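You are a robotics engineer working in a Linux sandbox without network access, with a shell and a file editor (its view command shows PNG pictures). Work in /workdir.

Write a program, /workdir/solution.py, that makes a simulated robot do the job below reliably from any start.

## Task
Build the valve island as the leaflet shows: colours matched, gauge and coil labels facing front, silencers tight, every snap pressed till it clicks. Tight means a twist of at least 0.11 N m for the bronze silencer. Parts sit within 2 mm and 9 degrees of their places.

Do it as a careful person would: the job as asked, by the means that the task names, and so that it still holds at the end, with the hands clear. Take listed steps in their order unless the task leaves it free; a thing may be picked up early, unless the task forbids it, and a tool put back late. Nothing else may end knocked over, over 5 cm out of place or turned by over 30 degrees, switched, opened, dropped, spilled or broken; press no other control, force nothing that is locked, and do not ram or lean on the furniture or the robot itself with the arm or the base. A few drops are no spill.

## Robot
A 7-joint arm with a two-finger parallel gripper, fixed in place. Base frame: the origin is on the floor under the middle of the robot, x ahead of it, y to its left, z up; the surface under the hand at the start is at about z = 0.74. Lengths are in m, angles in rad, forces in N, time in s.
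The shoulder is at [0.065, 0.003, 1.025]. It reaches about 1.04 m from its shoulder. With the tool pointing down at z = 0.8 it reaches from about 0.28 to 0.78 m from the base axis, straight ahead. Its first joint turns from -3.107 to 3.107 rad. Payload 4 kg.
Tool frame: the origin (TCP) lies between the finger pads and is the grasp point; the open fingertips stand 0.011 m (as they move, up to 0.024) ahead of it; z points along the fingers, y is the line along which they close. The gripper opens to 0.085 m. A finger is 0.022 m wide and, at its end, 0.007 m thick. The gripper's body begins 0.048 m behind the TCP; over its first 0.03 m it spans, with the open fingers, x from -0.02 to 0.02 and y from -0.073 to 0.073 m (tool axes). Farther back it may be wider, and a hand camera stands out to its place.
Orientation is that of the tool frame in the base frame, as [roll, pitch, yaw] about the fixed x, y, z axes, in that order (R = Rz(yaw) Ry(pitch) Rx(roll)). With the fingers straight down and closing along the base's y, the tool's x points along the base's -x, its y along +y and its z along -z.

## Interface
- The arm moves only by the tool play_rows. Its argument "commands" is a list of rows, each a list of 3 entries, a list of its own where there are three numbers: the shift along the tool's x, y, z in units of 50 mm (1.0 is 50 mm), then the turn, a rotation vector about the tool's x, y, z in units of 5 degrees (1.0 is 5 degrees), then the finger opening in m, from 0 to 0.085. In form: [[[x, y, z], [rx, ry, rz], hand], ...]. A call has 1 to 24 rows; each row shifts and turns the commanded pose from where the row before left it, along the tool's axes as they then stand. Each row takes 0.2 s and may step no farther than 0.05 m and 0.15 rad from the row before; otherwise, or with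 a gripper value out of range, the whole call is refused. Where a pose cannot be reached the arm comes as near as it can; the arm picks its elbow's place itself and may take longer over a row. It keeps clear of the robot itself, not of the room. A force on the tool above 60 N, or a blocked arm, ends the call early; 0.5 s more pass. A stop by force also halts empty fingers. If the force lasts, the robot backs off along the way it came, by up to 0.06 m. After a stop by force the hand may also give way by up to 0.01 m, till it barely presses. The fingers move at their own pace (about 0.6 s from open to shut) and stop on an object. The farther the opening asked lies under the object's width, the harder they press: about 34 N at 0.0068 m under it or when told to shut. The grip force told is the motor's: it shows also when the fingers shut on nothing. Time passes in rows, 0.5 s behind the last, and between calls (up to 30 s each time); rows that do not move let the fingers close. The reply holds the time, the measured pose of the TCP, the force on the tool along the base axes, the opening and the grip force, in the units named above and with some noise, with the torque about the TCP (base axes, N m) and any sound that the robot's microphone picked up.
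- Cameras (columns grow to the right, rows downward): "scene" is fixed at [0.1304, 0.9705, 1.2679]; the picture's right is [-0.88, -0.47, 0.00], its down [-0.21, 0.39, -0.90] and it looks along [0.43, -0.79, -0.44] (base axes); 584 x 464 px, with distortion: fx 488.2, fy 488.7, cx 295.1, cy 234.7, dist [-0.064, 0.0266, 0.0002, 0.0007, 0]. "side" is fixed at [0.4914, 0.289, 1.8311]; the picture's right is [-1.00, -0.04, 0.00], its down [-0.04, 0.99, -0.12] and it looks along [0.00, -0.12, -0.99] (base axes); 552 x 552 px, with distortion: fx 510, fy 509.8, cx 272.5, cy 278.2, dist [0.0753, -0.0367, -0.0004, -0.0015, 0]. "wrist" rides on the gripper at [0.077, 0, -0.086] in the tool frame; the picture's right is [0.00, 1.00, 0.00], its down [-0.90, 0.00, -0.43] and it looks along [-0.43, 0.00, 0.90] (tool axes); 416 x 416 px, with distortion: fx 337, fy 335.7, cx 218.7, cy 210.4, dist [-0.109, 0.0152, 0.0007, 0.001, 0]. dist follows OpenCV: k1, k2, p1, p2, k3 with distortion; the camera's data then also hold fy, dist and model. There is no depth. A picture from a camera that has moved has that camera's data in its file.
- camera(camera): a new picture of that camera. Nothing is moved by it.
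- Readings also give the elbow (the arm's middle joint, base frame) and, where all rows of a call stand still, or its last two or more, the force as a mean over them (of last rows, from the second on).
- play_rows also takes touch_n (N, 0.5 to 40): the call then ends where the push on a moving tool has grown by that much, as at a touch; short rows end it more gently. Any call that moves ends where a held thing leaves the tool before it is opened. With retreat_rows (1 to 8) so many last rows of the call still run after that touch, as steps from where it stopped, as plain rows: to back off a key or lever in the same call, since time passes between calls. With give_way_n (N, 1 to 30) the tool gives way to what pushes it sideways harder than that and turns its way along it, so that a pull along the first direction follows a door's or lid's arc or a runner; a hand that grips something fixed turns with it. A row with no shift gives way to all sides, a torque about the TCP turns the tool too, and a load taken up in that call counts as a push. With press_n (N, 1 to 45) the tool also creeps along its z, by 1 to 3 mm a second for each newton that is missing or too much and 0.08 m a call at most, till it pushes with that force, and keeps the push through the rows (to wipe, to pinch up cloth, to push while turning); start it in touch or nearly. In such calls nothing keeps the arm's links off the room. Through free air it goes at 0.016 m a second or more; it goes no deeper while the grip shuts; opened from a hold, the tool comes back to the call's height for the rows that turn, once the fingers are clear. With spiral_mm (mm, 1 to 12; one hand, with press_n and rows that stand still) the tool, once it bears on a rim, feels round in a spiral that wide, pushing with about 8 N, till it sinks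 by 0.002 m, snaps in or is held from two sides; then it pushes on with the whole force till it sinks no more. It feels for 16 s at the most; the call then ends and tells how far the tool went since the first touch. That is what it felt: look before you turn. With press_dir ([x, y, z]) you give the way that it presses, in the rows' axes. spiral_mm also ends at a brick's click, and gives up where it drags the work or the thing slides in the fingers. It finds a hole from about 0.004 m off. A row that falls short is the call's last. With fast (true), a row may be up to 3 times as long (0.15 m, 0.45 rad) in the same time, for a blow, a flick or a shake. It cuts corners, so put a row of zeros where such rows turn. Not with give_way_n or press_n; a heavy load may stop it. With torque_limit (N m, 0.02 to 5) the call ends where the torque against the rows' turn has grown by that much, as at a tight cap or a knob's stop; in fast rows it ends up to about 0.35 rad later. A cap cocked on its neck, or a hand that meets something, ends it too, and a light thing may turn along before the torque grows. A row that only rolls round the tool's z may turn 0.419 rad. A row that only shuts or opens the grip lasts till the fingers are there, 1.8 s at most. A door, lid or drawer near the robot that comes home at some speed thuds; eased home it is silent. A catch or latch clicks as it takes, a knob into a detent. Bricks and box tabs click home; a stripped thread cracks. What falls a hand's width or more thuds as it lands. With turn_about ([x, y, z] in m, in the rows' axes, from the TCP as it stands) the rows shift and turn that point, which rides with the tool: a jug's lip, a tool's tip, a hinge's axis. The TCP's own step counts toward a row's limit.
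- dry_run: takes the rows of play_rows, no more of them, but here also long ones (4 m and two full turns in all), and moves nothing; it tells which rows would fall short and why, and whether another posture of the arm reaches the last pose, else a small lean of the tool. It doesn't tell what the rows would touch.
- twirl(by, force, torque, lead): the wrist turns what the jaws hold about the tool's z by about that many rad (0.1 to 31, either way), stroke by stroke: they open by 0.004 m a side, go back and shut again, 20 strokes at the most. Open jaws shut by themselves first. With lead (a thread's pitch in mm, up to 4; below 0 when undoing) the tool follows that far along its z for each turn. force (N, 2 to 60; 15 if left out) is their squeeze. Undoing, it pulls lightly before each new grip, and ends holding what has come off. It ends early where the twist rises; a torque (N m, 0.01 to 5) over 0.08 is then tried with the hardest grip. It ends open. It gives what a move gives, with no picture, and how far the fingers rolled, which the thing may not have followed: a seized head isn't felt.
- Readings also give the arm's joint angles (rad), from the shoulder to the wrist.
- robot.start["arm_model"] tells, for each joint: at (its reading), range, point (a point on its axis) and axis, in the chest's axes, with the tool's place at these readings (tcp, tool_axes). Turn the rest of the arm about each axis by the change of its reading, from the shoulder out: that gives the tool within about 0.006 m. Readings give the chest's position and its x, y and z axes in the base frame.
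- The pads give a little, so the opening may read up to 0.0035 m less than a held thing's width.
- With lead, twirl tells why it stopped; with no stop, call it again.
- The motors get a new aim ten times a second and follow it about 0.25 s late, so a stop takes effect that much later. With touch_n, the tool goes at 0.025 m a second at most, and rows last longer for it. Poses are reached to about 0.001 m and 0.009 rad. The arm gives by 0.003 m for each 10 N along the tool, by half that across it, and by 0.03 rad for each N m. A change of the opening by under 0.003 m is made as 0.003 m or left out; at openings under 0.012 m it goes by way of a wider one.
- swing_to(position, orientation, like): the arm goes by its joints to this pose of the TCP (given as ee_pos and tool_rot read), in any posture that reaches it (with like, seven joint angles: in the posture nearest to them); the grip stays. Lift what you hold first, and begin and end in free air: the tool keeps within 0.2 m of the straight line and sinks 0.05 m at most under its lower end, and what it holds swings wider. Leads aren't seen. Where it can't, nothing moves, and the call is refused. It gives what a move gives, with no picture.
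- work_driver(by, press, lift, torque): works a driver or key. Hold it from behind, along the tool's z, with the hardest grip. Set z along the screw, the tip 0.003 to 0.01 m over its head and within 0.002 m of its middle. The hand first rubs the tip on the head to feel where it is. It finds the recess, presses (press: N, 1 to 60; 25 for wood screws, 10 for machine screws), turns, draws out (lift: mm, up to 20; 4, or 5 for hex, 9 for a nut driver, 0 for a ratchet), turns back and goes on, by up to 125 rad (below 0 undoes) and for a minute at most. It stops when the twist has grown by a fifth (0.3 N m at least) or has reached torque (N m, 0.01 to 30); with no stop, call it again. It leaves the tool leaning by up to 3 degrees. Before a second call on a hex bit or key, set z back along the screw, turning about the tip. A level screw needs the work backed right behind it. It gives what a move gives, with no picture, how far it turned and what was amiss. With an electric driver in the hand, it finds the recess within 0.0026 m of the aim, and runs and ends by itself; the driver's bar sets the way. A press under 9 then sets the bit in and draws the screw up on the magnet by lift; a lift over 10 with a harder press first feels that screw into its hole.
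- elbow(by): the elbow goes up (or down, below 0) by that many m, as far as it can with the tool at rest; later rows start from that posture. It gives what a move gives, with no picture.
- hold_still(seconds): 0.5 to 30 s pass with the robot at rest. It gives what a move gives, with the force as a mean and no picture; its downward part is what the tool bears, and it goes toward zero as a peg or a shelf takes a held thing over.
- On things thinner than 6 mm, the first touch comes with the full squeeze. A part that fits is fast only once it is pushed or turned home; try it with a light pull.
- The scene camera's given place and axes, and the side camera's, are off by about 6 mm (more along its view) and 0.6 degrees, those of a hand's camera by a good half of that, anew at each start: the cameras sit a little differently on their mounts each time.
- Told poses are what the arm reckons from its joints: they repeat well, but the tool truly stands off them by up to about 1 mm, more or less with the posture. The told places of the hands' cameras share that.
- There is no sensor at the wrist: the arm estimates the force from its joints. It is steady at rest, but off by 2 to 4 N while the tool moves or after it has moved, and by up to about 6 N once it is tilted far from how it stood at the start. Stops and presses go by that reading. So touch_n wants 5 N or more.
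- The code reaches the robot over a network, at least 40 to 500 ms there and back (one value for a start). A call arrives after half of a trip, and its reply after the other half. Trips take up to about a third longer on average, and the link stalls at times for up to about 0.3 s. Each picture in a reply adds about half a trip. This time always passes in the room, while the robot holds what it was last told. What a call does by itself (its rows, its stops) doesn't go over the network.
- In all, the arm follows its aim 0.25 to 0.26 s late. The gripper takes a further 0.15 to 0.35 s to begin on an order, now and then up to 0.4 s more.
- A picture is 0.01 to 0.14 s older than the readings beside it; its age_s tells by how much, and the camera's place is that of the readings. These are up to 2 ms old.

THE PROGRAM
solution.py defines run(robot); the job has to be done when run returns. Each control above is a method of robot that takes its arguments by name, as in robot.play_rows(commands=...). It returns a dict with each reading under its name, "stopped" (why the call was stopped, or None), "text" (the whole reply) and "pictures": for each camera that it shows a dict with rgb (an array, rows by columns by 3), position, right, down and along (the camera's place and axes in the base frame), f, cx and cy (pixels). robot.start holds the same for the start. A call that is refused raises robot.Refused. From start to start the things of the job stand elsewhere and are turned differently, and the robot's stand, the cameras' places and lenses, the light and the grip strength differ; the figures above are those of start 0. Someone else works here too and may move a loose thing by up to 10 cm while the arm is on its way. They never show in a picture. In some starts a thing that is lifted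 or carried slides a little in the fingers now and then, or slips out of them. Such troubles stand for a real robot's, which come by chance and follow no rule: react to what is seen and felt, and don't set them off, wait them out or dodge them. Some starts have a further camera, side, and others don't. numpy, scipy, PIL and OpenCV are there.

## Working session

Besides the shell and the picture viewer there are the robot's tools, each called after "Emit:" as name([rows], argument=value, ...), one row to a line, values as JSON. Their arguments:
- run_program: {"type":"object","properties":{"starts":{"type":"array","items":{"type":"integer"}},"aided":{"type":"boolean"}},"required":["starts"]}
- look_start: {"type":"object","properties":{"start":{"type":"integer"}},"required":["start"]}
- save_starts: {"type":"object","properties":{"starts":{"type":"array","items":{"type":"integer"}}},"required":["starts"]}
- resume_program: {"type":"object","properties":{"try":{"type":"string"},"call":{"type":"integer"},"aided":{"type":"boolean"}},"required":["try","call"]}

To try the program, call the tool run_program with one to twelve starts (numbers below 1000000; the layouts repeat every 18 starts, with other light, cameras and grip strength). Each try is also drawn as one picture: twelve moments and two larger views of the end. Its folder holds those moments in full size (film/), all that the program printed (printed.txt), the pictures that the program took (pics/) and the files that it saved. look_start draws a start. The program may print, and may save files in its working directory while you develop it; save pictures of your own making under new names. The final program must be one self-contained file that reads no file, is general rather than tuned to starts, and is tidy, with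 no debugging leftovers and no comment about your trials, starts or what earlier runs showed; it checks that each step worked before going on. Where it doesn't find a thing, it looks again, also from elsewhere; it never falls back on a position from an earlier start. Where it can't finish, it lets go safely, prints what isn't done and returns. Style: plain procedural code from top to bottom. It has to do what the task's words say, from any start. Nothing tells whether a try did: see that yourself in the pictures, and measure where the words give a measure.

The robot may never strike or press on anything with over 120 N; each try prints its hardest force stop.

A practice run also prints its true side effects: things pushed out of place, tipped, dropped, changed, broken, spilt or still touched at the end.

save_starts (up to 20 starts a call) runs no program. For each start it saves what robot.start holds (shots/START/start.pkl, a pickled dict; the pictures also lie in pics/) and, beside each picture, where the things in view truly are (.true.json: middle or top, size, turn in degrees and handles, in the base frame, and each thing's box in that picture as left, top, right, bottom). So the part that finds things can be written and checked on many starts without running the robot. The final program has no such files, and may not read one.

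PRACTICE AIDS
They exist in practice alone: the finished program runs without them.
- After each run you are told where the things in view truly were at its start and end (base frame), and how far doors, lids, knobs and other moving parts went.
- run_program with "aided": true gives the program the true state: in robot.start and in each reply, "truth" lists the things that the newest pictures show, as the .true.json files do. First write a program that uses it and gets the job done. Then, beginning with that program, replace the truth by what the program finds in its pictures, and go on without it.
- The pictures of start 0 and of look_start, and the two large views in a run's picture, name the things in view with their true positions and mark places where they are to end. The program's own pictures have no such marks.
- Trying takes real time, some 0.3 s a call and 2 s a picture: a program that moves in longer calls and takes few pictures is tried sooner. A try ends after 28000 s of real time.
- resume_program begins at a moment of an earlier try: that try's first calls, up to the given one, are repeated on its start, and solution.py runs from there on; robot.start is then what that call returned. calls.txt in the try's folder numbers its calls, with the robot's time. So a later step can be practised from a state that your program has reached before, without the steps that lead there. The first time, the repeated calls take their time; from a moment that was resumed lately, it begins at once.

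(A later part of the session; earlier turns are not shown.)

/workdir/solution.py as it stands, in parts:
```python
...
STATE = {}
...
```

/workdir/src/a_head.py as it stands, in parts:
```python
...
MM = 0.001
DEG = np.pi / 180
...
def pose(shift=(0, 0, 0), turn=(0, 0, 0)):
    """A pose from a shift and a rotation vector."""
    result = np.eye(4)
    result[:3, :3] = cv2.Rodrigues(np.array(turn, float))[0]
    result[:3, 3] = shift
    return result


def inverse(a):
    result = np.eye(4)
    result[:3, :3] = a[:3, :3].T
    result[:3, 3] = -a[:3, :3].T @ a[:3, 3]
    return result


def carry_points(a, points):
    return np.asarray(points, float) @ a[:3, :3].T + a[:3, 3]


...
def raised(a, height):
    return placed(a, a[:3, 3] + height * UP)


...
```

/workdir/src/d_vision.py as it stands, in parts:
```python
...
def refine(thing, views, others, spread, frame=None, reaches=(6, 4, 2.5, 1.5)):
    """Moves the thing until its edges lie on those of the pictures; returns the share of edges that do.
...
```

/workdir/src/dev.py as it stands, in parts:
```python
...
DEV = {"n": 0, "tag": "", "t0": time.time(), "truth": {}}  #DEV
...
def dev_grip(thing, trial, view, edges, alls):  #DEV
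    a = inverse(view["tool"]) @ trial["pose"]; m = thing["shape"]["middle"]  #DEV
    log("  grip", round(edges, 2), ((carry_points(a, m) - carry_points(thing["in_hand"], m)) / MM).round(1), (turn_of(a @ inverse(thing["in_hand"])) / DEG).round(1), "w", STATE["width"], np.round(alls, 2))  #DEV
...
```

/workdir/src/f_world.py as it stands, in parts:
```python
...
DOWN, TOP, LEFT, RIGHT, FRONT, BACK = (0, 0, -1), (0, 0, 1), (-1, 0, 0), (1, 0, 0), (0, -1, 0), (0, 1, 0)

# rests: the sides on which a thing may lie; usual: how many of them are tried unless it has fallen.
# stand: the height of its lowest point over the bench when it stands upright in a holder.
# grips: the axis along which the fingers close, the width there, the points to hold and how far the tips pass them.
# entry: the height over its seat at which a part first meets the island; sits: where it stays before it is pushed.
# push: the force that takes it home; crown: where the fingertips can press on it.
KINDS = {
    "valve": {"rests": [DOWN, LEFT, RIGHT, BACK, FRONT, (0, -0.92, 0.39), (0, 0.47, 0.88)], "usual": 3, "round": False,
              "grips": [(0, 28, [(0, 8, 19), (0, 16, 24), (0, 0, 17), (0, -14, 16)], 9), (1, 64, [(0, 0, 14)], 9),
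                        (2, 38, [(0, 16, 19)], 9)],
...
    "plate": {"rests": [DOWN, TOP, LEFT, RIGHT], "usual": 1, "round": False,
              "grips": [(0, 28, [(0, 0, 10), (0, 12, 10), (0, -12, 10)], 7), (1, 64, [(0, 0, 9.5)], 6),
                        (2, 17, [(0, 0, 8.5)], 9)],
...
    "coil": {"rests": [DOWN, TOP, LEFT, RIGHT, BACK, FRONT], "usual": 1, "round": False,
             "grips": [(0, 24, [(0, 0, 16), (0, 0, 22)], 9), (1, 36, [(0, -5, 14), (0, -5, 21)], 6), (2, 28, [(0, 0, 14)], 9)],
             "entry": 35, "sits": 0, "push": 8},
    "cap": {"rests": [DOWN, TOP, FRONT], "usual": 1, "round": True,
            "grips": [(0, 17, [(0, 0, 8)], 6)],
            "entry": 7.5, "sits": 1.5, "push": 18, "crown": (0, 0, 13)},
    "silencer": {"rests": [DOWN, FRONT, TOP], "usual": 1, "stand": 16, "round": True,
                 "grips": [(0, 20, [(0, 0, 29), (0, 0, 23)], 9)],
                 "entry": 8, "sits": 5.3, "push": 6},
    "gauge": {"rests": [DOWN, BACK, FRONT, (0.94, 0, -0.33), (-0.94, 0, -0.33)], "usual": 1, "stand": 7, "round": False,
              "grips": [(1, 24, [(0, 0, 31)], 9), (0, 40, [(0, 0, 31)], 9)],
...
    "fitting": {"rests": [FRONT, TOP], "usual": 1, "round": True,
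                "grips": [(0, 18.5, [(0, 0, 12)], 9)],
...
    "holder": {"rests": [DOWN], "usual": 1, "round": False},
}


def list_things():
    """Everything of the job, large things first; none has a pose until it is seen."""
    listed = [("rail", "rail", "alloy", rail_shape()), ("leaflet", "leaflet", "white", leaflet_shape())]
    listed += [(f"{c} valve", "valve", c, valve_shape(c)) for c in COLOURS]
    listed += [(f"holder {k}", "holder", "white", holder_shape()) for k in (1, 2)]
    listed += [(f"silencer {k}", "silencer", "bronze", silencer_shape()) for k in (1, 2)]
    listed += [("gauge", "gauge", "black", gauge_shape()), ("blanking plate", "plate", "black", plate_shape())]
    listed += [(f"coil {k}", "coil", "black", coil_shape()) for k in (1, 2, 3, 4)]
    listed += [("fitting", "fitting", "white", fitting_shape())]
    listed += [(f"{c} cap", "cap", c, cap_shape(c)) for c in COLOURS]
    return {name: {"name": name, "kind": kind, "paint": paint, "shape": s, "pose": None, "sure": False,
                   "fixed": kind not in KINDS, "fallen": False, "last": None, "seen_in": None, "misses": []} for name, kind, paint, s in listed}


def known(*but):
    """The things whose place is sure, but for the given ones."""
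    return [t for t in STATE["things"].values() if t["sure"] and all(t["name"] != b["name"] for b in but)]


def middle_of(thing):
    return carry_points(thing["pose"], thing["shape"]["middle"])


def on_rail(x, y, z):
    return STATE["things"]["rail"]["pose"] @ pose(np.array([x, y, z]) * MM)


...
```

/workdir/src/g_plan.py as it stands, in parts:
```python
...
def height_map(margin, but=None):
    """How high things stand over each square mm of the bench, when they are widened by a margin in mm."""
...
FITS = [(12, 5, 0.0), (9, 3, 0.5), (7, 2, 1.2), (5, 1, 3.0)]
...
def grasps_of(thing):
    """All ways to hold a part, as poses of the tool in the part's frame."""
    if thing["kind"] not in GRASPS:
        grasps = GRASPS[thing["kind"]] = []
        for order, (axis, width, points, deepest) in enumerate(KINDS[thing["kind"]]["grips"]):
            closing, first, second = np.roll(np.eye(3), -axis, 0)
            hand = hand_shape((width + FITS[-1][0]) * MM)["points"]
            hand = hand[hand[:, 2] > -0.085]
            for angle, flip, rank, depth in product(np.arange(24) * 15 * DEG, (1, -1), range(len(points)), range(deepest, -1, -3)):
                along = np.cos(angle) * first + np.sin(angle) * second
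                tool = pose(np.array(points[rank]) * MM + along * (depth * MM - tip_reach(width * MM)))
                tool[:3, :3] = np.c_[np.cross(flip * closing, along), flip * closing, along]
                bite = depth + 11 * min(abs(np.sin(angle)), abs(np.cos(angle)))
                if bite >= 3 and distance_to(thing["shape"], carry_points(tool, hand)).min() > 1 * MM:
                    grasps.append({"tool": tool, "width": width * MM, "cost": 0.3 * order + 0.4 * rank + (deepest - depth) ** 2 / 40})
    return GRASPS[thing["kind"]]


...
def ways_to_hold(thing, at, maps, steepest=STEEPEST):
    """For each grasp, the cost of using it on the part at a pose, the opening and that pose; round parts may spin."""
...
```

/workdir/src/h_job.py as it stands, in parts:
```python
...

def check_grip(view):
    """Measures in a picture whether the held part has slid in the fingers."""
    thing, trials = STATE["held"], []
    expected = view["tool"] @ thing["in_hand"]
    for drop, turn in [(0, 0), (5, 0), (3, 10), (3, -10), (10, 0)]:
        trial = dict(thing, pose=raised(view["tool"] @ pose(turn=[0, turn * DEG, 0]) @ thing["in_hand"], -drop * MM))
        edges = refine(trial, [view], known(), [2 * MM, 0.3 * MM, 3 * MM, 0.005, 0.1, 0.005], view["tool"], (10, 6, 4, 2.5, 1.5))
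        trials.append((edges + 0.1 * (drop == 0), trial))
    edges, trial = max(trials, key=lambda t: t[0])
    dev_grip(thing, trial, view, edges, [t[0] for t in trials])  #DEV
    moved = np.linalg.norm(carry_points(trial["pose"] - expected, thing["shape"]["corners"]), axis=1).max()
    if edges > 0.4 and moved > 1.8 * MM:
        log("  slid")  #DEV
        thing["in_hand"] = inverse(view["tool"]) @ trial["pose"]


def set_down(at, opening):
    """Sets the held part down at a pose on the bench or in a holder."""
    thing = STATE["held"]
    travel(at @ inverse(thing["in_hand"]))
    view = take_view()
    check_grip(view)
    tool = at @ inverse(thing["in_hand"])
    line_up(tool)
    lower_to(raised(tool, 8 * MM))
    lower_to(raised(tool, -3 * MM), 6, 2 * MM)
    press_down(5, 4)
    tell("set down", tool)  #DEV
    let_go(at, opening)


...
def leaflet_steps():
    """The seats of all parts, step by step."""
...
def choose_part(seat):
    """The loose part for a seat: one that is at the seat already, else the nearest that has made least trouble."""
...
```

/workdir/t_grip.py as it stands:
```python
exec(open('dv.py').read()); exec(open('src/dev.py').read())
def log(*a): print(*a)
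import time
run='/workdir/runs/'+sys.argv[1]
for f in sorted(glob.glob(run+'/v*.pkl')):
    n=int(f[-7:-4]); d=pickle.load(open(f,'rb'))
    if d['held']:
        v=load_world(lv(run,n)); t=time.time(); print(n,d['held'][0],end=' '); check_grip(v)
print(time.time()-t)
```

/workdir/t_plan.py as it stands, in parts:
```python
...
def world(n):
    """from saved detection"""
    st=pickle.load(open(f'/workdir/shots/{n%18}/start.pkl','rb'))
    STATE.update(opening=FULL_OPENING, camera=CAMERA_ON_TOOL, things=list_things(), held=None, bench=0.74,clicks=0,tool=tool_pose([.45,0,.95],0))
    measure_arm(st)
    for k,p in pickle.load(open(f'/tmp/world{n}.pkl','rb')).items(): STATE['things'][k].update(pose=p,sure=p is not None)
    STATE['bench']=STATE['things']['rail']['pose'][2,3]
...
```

View /workdir/v/a.png

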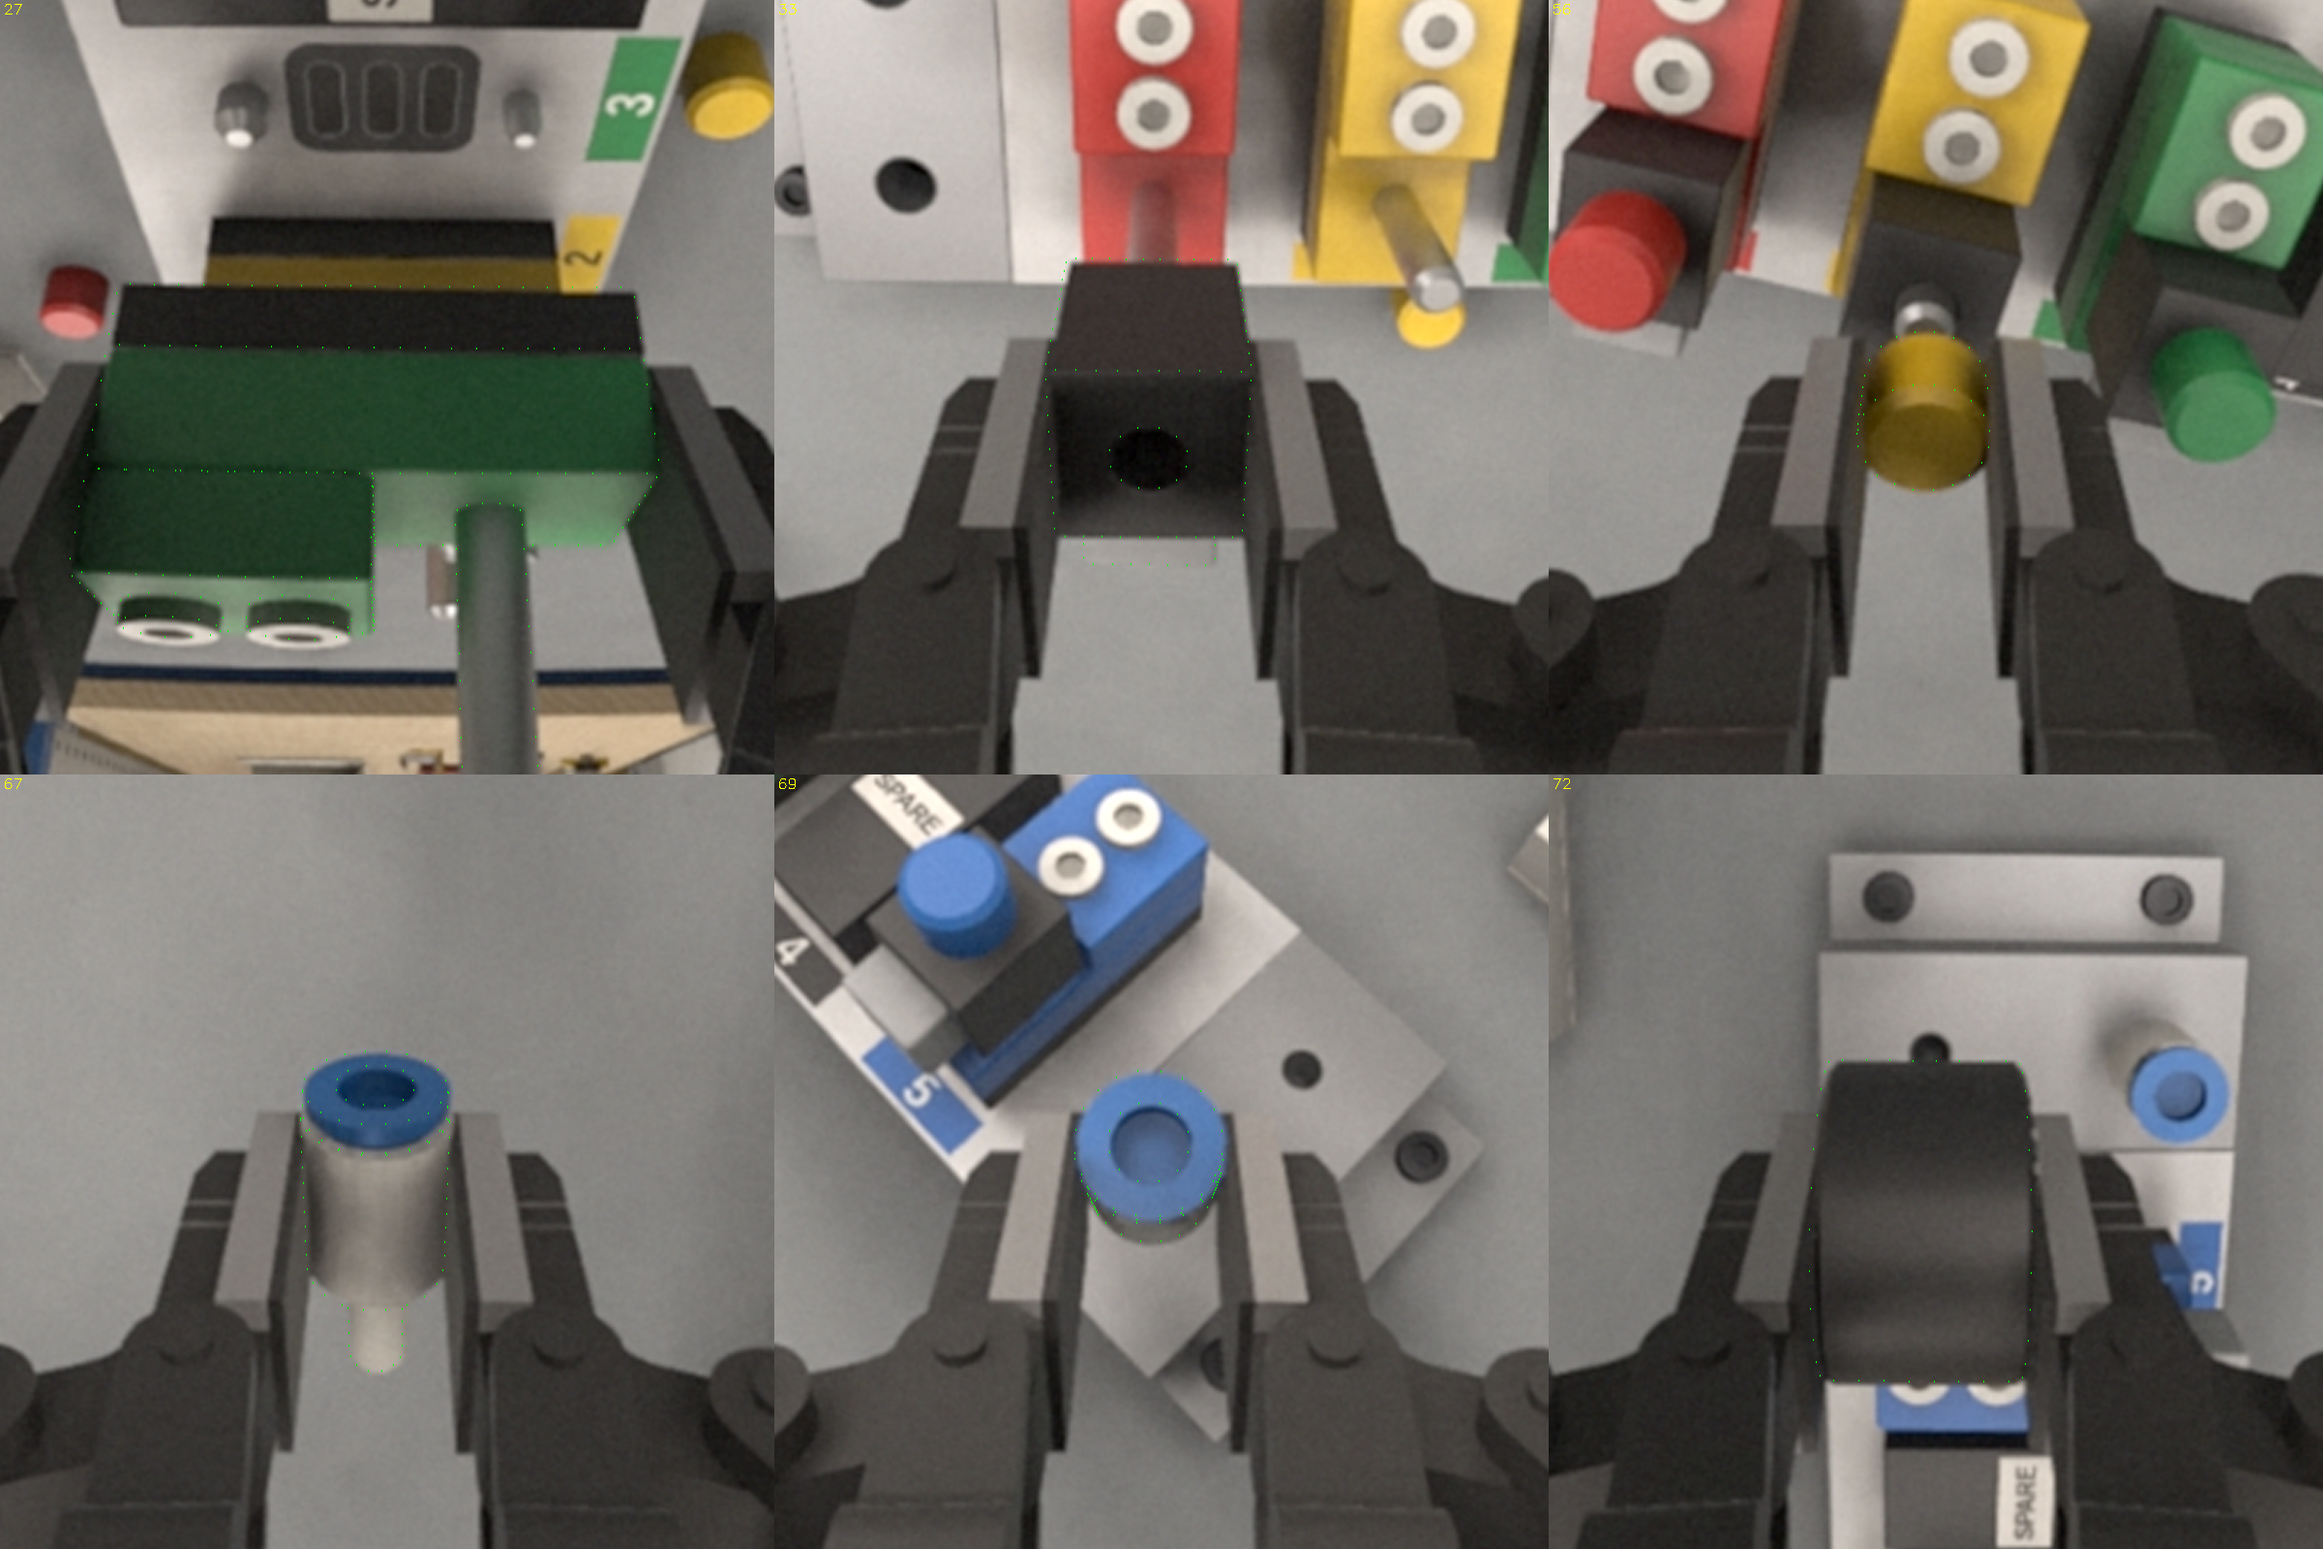

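```bash
cd /workdir && python - <<'E'
p='src/h_job.py'; s=open(p).read()
a=s.index('def check_grip(view):'); b=s.index('def set_down(')
s=s[:a]+'''def check_grip(view):
    """Measures in a picture how the held part sits in the fingers; a slide has to explain it clearly better than none."""
    thing, trials = STATE["held"], []
    for drop, turn, slack, bonus in [(0, 0, 0.1, 0.13), (0, 0, 0.5, 0.03), (5, 0, 1, 0), (3, 10, 1, 0), (3, -10, 1, 0), (10, 0, 1, 0)]:
        trial = dict(thing, pose=raised(view["tool"] @ pose(turn=[0, turn * DEG, 0]) @ thing["in_hand"], -drop * MM))
        spread = [2 * MM * slack, 0.3 * MM, 3 * MM * slack, 0.005, 0.1 * slack, 0.005]
        trials.append((refine(trial, [view], known(), spread, view["tool"], (10, 6, 4, 2.5, 1.5)) + bonus, trial))
    edges, trial = max(trials, key=lambda t: t[0])
    dev_grip(thing, trial, view, edges, [t[0] for t in trials])  #DEV
    if edges > 0.4:
        thing["in_hand"] = inverse(view["tool"]) @ trial["pose"]


'''+s[b:]
open(p,'w').write(s)
p='src/f_world.py'; s=open(p).read()
s=s.replace('"grips": [(1, 24, [(0, 0, 31)], 9), (0, 40, [(0, 0, 31)], 9)]','"grips": [(0, 40, [(0, 0, 31)], 9), (1, 24, [(0, 0, 31)], 9)]')
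open(p,'w').write(s)
E
python t_grip.py 010_start2; python t_det.py 2 15 2>&1 | tail -50 | cut -c1-170; TH=0 python t_plan.py 2 15 2>&1 | grep -i "gauge\|fitting\|silen"
```

```text
13 blanking plate   grip 0.96 [-0.4  0.3  3.2] [0.  0.5 0. ] w 0.028 [0.93 0.96 0.93 0.93 0.93 0.93]
16 red valve   grip 0.8 [-1.8  0.4  1.9] [ 0.1  4.2 -0.1] w 0.028 [0.61 0.8  0.79 0.77 0.77 0.77]
18 red valve   grip 0.89 [-0.2  0.2  0.2] [-0.2  0.4  0.1] w 0.028 [0.89 0.77 0.72 0.74 0.74 0.38]
21 yellow valve   grip 0.72 [-0.5  0.5 -0. ] [ 0.2  0.2 -0.1] w 0.064 [0.72 0.64 0.61 0.62 0.61 0.19]
25 green valve   grip 0.74 [-0.   0.5  0.8] [0.  0.7 0.2] w 0.064 [0.74 0.66 0.63 0.63 0.63 0.24]
27 green valve   grip 0.78 [-0.3  0.1 -0.1] [-0.1  0.1  0.4] w 0.064 [0.78 0.71 0.25 0.6  0.66 0.27]
30 blue valve   grip 0.98 [-0.3  0.2  0. ] [0.1 0.4 0.1] w 0.028 [0.98 0.88 0.84 0.84 0.85 0.84]
33 coil 2   grip 0.74 [-0.2  0.2  0. ] [ 0.  -0.4  0. ] w 0.024 [0.74 0.65 0.63 0.17 0.61 0.18]
36 coil 4   grip 0.82 [0.  0.2 0.3] [-0.  -0.5  0.1] w 0.024 [0.82 0.72 0.62 0.67 0.67 0.19]
39 coil 3   grip 0.68 [-0.6  0.2  3.2] [0.  1.3 0. ] w 0.024 [0.55 0.68 0.62 0.62 0.62 0.3 ]
42 coil 1   grip 0.76 [-1.3  0.2  0.5] [-0.  -0.3  0.1] w 0.024 [0.71 0.76 0.28 0.17 0.73 0.27]
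45 red cap   grip 0.84 [-0.   0.2  0. ] [ 0.  -0.2  0. ] w 0.0168 [0.84 0.8  0.78 0.74 0.83 0.21]
49 green cap   grip 0.94 [-0.   0.3 -0. ] [ 0. -0.  0.] w 0.0168 [0.94 0.84 0.78 0.77 0.79 0.08]
52 blue cap   grip 0.71 [0.1 0.2 0.1] [ 0.  -0.1  0. ] w 0.0168 [0.71 0.61 0.58 0.58 0.61 0.19]
56 yellow cap   grip 0.45 [-0.1  0.2 -0.1] [ 0.  -0.1  0. ] w 0.0168 [0.45 0.43 0.36 0.   0.4  0.25]
59 silencer 2   grip 0.6 [-0.1  0.3  0. ] [ 0.1 -0.1  0. ] w 0.02 [0.6  0.5  0.48 0.38 0.46 0.38]
63 silencer 1   grip 0.65 [-0.1  0.2 -0.1] [ 0.1 -0.3  0. ] w 0.02 [0.65 0.56 0.55 0.42 0.51 0.5 ]
67 fitting   grip 0.64 [-0.2  0.2 -0.2] [-0.   0.4  0.1] w 0.0188 [0.64 0.54 0.56 0.41 0.58 0.24]
69 fitting   grip 0.84 [-0.2  0.3 -0.4] [0.1 0.1 0.1] w 0.0184 [0.84 0.7  0.69 0.78 0.71 0.71]
72 gauge   grip 0.88 [-0.   0.3 -0.3] [0.1 0.2 0.1] w 0.024 [0.88 0.74 0.65 0.68 0.71 0.77]
0.1440725326538086
== 2 1.5 3.8 7.7 leaflet [0.09  0.222 0.   ] 7.0
    green valve d=[0.4 0.9 0.5] dyaw=0 tilt=90 (0.61, 0.93, 1.0)
    holder 1 [0.765 0.3   0.753] (0.79, 0.79, 0.79)
    holder 2 [ 0.765 -0.1    0.753] (0.83, 0.72, 0.88)
    fitting [0.734 0.055 0.75 ] (0.77, 0.78, 1.0)
== 15 1.4 3.7 7.8 leaflet [-0.111  0.169  0.   ] -0.7
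    green valve d=[-0.7  1.7  0.4] dyaw=0 tilt=90 (0.69, 0.83, 1.0)
    blue valve d=[0.9 1.5 1. ] dyaw=-0 tilt=0 (0.91, 1.01, 1.0)
    holder 1 [0.764 0.25  0.753] (0.79, 0.79, 0.77)
    holder 2 [ 0.765 -0.149  0.753] (0.8, 0.78, 0.82)
    gauge d=[0.2 2.  0.5] dyaw=0 tilt=0 (0.71, 0.74, 1.0)
    blanking plate d=[1.1 1.7 1. ] dyaw=0 tilt=0 (0.93, 0.91, 1.0)
    fitting [ 0.856 -0.197  0.75 ] (0.9, 0.67, 1.0)
1.1s  plan silencer 2 [0.7645 0.2698 0.7814] cost 0.5 w20 tip [ 0.  2. 20.] h21 l15 o32 -> home h15 l15 o32
1.0s  plan silencer 1 [0.7647 0.3303 0.7814] cost 0.6 w20 tip [ 0.  2. 20.] h31 l15 o32 -> home h-0 l15 o32
4.7s  plan fitting [0.734  0.0547 0.7499] cost 11.1 w18 tip [ 0.  6. 12.] h-6 l0 o30 -> (array([0.48, 0.22, 0.75]), array([ 0., -1.,  0.])) h90 l0 o30
4.6s  plan fitting [0.4839 0.2252 0.7499] cost 6.8 w18 tip [ 0.  0. 12.] h90 l-45 o30 -> home h45 l45 o30
0.2s  plan gauge [ 0.7641 -0.1297  0.7815] cost 2.0 w24 tip [ 2.  0. 22.] h-90 l15 o36 -> home h-90 l15 o36
1.0s  plan silencer 1 [0.764  0.2199 0.7814] cost 0.5 w20 tip [ 0.  2. 20.] h13 l15 o32 -> home h15 l15 o32
1.1s  plan silencer 2 [0.7641 0.2801 0.7814] cost 0.5 w20 tip [ 0.  2. 20.] h15 l15 o32 -> home h0 l15 o32
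  FAIL fitting the fingers have no room to take it
0.1s  plan gauge [ 0.7652 -0.178   0.7815] cost 2.3 w40 tip [ 0.  2. 22.] h0 l15 o52 -> home h0 l15 o47
```

```bash
cd /workdir && cat t_plan.py; python - <<'E'
p='src/f_world.py'; s=open(p).read()
a=s.index('# rests:'); b=s.index('def list_things')
s=s[:a]+'''# rests: the sides on which a thing may lie; usual: how many of them are tried unless it has fallen.
# stand: the height of its lowest point over the bench when it stands upright in a holder.
# grips: the axis along which the fingers close, the width there, the points to hold, how far the tips pass them, a cost.
# entry: the height over its seat at which a part first meets the island; sits: where it stays before it is pushed.
# push: the force that takes it home; crown: where the fingertips can press on it.
KINDS = {
    "valve": {"rests": [DOWN, LEFT, RIGHT, BACK, FRONT, (0, -0.92, 0.39), (0, 0.47, 0.88)], "usual": 3, "round": False,
              "grips": [(0, 28, [(0, 8, 19), (0, 16, 24), (0, 0, 17), (0, -14, 16)], 9, 0), (1, 64, [(0, 0, 14)], 9, 0.3),
                        (2, 38, [(0, 16, 19)], 9, 0.6)],
              "entry": 8.5, "sits": 1.5, "push": 31, "crown": (0, 8, 38)},
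    "plate": {"rests": [DOWN, TOP, LEFT, RIGHT], "usual": 1, "round": False,
              "grips": [(0, 28, [(0, 0, 10), (0, 12, 10), (0, -12, 10)], 7, 0), (1, 64, [(0, 0, 9.5)], 6, 0.3),
                        (2, 17, [(0, 0, 8.5)], 9, 0.6)],
              "entry": 8.5, "sits": 1.5, "push": 31, "crown": (0, 0, 17)},
    "coil": {"rests": [DOWN, TOP, LEFT, RIGHT, BACK, FRONT], "usual": 1, "round": False,
             "grips": [(0, 24, [(0, 0, 16), (0, 0, 22)], 9, 0), (1, 36, [(0, -5, 14), (0, -5, 21)], 6, 0.3),
                       (2, 28, [(0, 0, 14)], 9, 0.6)],
             "entry": 35, "sits": 0, "push": 8},
    "cap": {"rests": [DOWN, TOP, FRONT], "usual": 1, "round": True,
            "grips": [(0, 17, [(0, 0, 8)], 6, 0)],
            "entry": 7.5, "sits": 1.5, "push": 19, "crown": (0, 0, 13)},
    "silencer": {"rests": [DOWN, FRONT, TOP], "usual": 1, "stand": 16, "round": True,
                 "grips": [(0, 20, [(0, 0, 29), (0, 0, 23)], 9, 0)],
                 "entry": 8, "sits": 5.3, "push": 7},
    "gauge": {"rests": [DOWN, BACK, FRONT, (0.94, 0, -0.33), (-0.94, 0, -0.33)], "usual": 1, "stand": 7, "round": False,
              "grips": [(0, 40, [(0, 0, 31)], 9, 0), (1, 24, [(0, 0, 31)], 9, 3)],
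              "entry": 17, "sits": 1.5, "push": 28, "crown": (0, 0, 51)},
    "fitting": {"rests": [FRONT, TOP], "usual": 1, "round": True,
                "grips": [(0, 18.5, [(0, 0, 12)], 9, 0)],
                "entry": 17, "sits": 5.5, "push": 28, "crown": (0, 0, 28)},
    "holder": {"rests": [DOWN], "usual": 1, "round": False},
}


'''+s[b:]
open(p,'w').write(s)
p='src/g_plan.py'; s=open(p).read()
s=s.replace('for order, (axis, width, points, deepest) in enumerate(KINDS[thing["kind"]]["grips"]):','for axis, width, points, deepest, cost in KINDS[thing["kind"]]["grips"]:').replace('"cost": 0.3 * order + 0.4','"cost": cost + 0.4')
open(p,'w').write(s)
E
```

```text
exec(open('/workdir/t_det.py').read().split("if __name__")[0])
_d=open('/workdir/src/dev.py').read()
exec(_d[_d.index('def dev_tool'):_d.index('def dev_grip')])
def world(n):
    """from saved detection"""
    st=pickle.load(open(f'/workdir/shots/{n%18}/start.pkl','rb'))
    STATE.update(opening=FULL_OPENING, camera=CAMERA_ON_TOOL, things=list_things(), held=None, bench=0.74,clicks=0,tool=tool_pose([.45,0,.95],0))
    measure_arm(st)
    for k,p in pickle.load(open(f'/tmp/world{n}.pkl','rb')).items(): STATE['things'][k].update(pose=p,sure=p is not None)
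    STATE['bench']=STATE['things']['rail']['pose'][2,3]
def dry(n):
    world(n)
    for step in leaflet_steps():
        for seat in step:
            t=choose_part(seat)
            for _ in range(4):
                t0=time.time()
                try: p=plan_move(t,on_rail(*seat['place']))
                except Trouble as e: print('  FAIL',t['name'],e); break
                if p['cost']>float(os.environ.get('TH',2.5)) or not p['home']: print(f'{time.time()-t0:.1f}s',end=''); dev_plan(t,p)
                t['pose']=p['to']; STATE['tool']=p['to']@p['grasp']
                if p['home']: break
            t['pose']=on_rail(*seat['place']); t['fixed']=True
if __name__=='__main__':
    for n in map(int,sys.argv[1:]): print('==',n); dry(n)
```

```bash
cd /workdir && python - <<'E'
s=open('t_plan.py').read()
s=s.replace('''        for seat in step:
            t=choose_part(seat)
''','''        todo=list(step)
        for k,seat in enumerate(todo):
            t=choose_part(seat); ok=True
''').replace("print('  FAIL',t['name'],e); break","print('  FAIL',t['name'],e); ok=False; todo+=[seat]*(k<len(step)); break").replace("            t['pose']=on_rail(*seat['place']); t['fixed']=True","            if ok: t['pose']=on_rail(*seat['place']); t['fixed']=True")
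open('t_plan.py','w').write(s)
E
(python t_det.py 1 6 8 9 > /tmp/d1.txt 2>&1 &  python t_det.py 10 12 14 16 17 > /tmp/d2.txt 2>&1; wait); cat /tmp/d1.txt /tmp/d2.txt | grep -v holder | cut -c1-120
(TH=3 python t_plan.py 1 2 6 8 9 > /tmp/p1.txt 2>&1 & TH=3 python t_plan.py 10 12 14 15 16 17 > /tmp/p2.txt 2>&1; wait); cat /tmp/p1.txt /tmp/p2.txt | grep "==\|gauge\|fitting\|FAIL" | cut -c1-190
```

```text
== 1 2.0 4.9 10.2 leaflet [0.023 0.177 0.   ] 2.3
    fitting [ 0.59  -0.08   0.749] (0.76, 0.75, 1.0)
== 6 1.9 5.4 10.7 leaflet [-0.064  0.207  0.   ] 9.2
    red valve d=[1.2 0.5 0.1] dyaw=0 tilt=90 (0.85, 0.85, 1.0)
    green valve d=[ 1.  -0.   0.1] dyaw=0 tilt=90 (0.74, 0.94, 1.0)
    fitting [0.523 0.03  0.75 ] (0.79, 0.65, 1.0)
== 8 1.6 5.1 11.2 leaflet [0.07  0.217 0.   ] -2.2
    fitting [0.751 0.224 0.749] (0.88, 0.71, 1.0)
Traceback (most recent call last):
  File "/workdir/t_det.py", line 54, in <module>
    t0=time.time();vs=prep(n);t1=time.time()
                      ~~~~^^^
  File "/workdir/t_det.py", line 23, in prep
    vs=[lv(run,k,CAMERA_ON_TOOL) for k in range(1,7)]
        ~~^^^^^^^^^^^^^^^^^^^^^^
  File "<string>", line 13, in lv
FileNotFoundError: [Errno 2] No such file or directory: '/workdir/runs/009_start9/v001.pkl'
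== 10 2.0 4.9 11.2 leaflet [-0.095  0.205  0.   ] -8.0
    yellow valve d=[ 0.1 -0.4 -0.2] dyaw=0 tilt=90 (0.77, 0.85, 1.0)
    gauge d=[-0.7  0.6 -0.2] dyaw=-1 tilt=0 (0.61, 0.64, 1.0)
    blanking plate d=[-0.   2.   0.4] dyaw=-1 tilt=0 (0.8, 0.89, 1.0)
    coil 1 d=[ 0.2  2.3 -0.1] dyaw=0 tilt=0 (0.84, 0.91, 1.0)
    fitting [0.679 0.222 0.749] (0.84, 0.78, 1.0)
== 12 1.9 5.5 9.4 leaflet [0.083 0.218 0.   ] -1.2
    red valve d=[ 2.2 -0.2  0.6] dyaw=0 tilt=90 (0.93, 0.87, 1.0)
    blue valve d=[ 0.6 -0.1  0.6] dyaw=0 tilt=90 (0.83, 0.98, 1.0)
    silencer 1 d=[ 1.3 -1.   1.6] dyaw=0 tilt=0 (0.88, 0.97, 1.0)
    coil 2 d=[ 1.8 -0.5  0.8] dyaw=-1 tilt=0 (0.84, 0.92, 1.0)
    fitting [0.763 0.096 0.75 ] (0.87, 0.8, 1.0)
== 14 1.7 4.5 11.1 leaflet [-0.082  0.237 -0.   ] -6.4
    blue valve d=[0.9 0.3 0.3] dyaw=0 tilt=90 (0.82, 0.9, 1.0)
    fitting [ 0.464 -0.236  0.75 ] (0.97, 0.79, 1.0)
== 16 1.8 5.7 9.3 leaflet [0.059 0.252 0.   ] 0.1
    green valve d=[ 0.6 -0.2  0.4] dyaw=0 tilt=90 (0.84, 0.99, 1.0)
    blue valve d=[0.3 0.4 0.4] dyaw=0 tilt=90 (0.78, 0.93, 1.0)
    fitting [0.678 0.205 0.75 ] (0.9, 0.82, 1.0)
== 17 1.8 5.3 10.7 leaflet [-0.03   0.217  0.   ] 3.2
    red valve d=[2.4 0.6 0.2] dyaw=2 tilt=0 (0.82, 0.84, 1.0)
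    yellow valve d=[ 1.6 -0.5 -0.4] dyaw=0 tilt=90 (0.66, 0.8, 1.0)
    coil 1 d=[ 2.5 -0.3 -0.3] dyaw=-1 tilt=0 (0.98, 0.94, 1.0)
    coil 2 d=[ 2.2  0.4 -0.3] dyaw=0 tilt=0 (0.94, 0.94, 1.0)
    fitting [0.728 0.174 0.749] (0.85, 0.78, 1.0)
    green cap d=[ 1.9 -0.1 -1.2] dyaw=0 tilt=0 (0.91, 0.8, 1.0)
== 1
5.8s  plan fitting [ 0.5898 -0.0799  0.7494] cost 7.9 w18 tip [ 0.  0. 12.] h-38 l-30 o30 -> home h60 l60 o30
== 2
5.4s  plan fitting [0.734  0.0547 0.7499] cost 11.1 w18 tip [ 0.  6. 12.] h-6 l0 o30 -> (array([0.48, 0.22, 0.75]), array([ 0., -1.,  0.])) h90 l0 o30
5.8s  plan fitting [0.4839 0.2252 0.7499] cost 6.8 w18 tip [ 0.  0. 12.] h90 l-45 o30 -> home h45 l45 o30
== 6
  FAIL fitting the fingers have no room to take it
  FAIL fitting the fingers have no room to take it
== 8
6.0s  plan fitting [0.7513 0.224  0.7494] cost 12.2 w18 tip [ 0.  3. 13.] h-28 l15 o30 -> (array([0.44, 0.29, 0.75]), array([ 0., -1.,  0.])) h90 l15 o30
5.6s  plan fitting [0.4381 0.2956 0.7494] cost 6.8 w18 tip [ 0.  0. 12.] h90 l-45 o30 -> home h60 l45 o30
== 9
    for n in map(int,sys.argv[1:]): print('==',n); dry(n)
== 10
6.0s  plan fitting [0.6787 0.2217 0.7492] cost 7.3 w18 tip [ 0.  0. 12.] h89 l45 o28 -> home h-45 l-45 o30
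== 12
5.6s  plan fitting [0.7632 0.0965 0.75  ] cost 8.1 w18 tip [ 0.  0. 12.] h58 l30 o30 -> home h-75 l-60 o30
== 14
5.8s  plan fitting [ 0.4644 -0.2355  0.7497] cost 7.1 w18 tip [ 0.  0. 12.] h63 l-45 o30 -> home h30 l45 o30
== 15
  FAIL fitting the fingers have no room to take it
  FAIL fitting the fingers have no room to take it
== 16
5.8s  plan fitting [0.678  0.2051 0.7498] cost 11.1 w18 tip [ 0.  6. 12.] h41 l0 o30 -> (array([0.44, 0.29, 0.75]), array([ 0., -1.,  0.])) h90 l0 o30
5.8s  plan fitting [0.4379 0.2954 0.7498] cost 6.8 w18 tip [ 0.  0. 12.] h90 l-45 o30 -> home h60 l45 o30
== 17
5.4s  plan fitting [0.7283 0.1743 0.749 ] cost 11.5 w18 tip [ 0.  6. 12.] h12 l0 o30 -> (array([0.44, 0.29, 0.75]), array([ 0., -1.,  0.])) h-45 l-0 o30
5.4s  plan fitting [0.4382 0.2956 0.749 ] cost 7.0 w18 tip [ 0.  0. 12.] h-45 l45 o30 -> home h-45 l-45 o30
```

```bash
cd /workdir && cat > t_p2.py <<'E'
exec(open('/workdir/t_plan.py').read().split("if __name__")[0])
for n in (6,15):
    world(n); t=STATE['things']['fitting']; print(t['pose'].round(3))
    for st in leaflet_steps()[:4]:
        for seat in st:
            q=choose_part(seat); q['pose']=on_rail(*seat['place']); q['fixed']=True
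    maps=[height_map(m,t) for _,m,_ in FITS]
    c,d=ways_to_hold(t,t['pose'],maps); print(len(c),np.sort(c)[:10])
    for k,o in STATE['things'].items():
        if k!='fitting' and np.linalg.norm(middle_of(o)-middle_of(t))<0.25: print(k,middle_of(o))
    print(carry_points(inverse(on_rail(0,0,0)),middle_of(t))/MM, carry_points(inverse(STATE['things']['leaflet']['pose']),middle_of(t))/MM)
E
python t_p2.py; ls shots/6/pics
```

```text
000_scene.json
000_scene.png
000_scene.true.json
000_side.json
000_side.png
000_side.true.json
000_wrist.json
000_wrist.png
000_wrist.true.jsonTraceback (most recent call last):
  File "/workdir/t_p2.py", line 1, in <module>
    exec(open('/workdir/t_plan.py').read().split("if __name__")[0])
    ~~~~^^^^^^^^^^^^^^^^^^^^^^^^^^^^^^^^^^^^^^^^^^^^^^^^^^^^^^^^^^^
  File "<string>", line 1
    exec(open('/workdir/t_det.py').read().split("
                                                ^
SyntaxError: unterminated string literal (detected at line 1)
```

```bash
cd /workdir && sed -i "1s/.*/exec(open('\/workdir\/t_plan.py').read().split('\\\\nif __name__')[0])/" t_p2.py && head -1 t_p2.py && python t_p2.py
```

```text
exec(open('/workdir/t_plan.py').read().split('\nif __name__')[0])
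[[ 0.864 -0.    -0.504  0.526]
 [-0.504 -0.    -0.864  0.035]
 [-0.     1.    -0.     0.75 ]
 [ 0.     0.     0.     1.   ]]
168 [inf inf inf inf inf inf inf inf inf inf]
rail [0.5855 0.1497 0.7587]
red valve [0.5855 0.2417 0.7997]
yellow valve [0.5855 0.1957 0.7997]
green valve [0.5855 0.1497 0.7997]
blue valve [0.5855 0.0577 0.7997]
holder 2 [ 0.7154 -0.0499  0.7522]
gauge [ 0.715  -0.08    0.7811]
blanking plate [0.5855 0.1037 0.7787]
coil 1 [0.5666 0.1497 0.8082]
coil 2 [0.5665 0.0577 0.8082]
coil 3 [0.5666 0.1957 0.8082]
coil 4 [0.5666 0.2417 0.8082]
red cap [0.5716 0.2417 0.8283]
yellow cap [0.5715 0.1957 0.8283]
green cap [0.5715 0.1497 0.8283]
blue cap [0.5715 0.0577 0.8283]
[119.3426 -62.2311   9.3274] [ 138.0419 -294.8784    9.3271]
[[-0.828 -0.     0.561  0.853]
 [ 0.561 -0.     0.828 -0.201]
 [-0.     1.     0.     0.75 ]
 [ 0.     0.     0.     1.   ]]
168 [inf inf inf inf inf inf inf inf inf inf]
holder 2 [ 0.7647 -0.1489  0.7525]
gauge [ 0.7652 -0.178   0.7815]
[247.1738 221.6036   9.3232] [357.5664  57.1066   9.3229]
```

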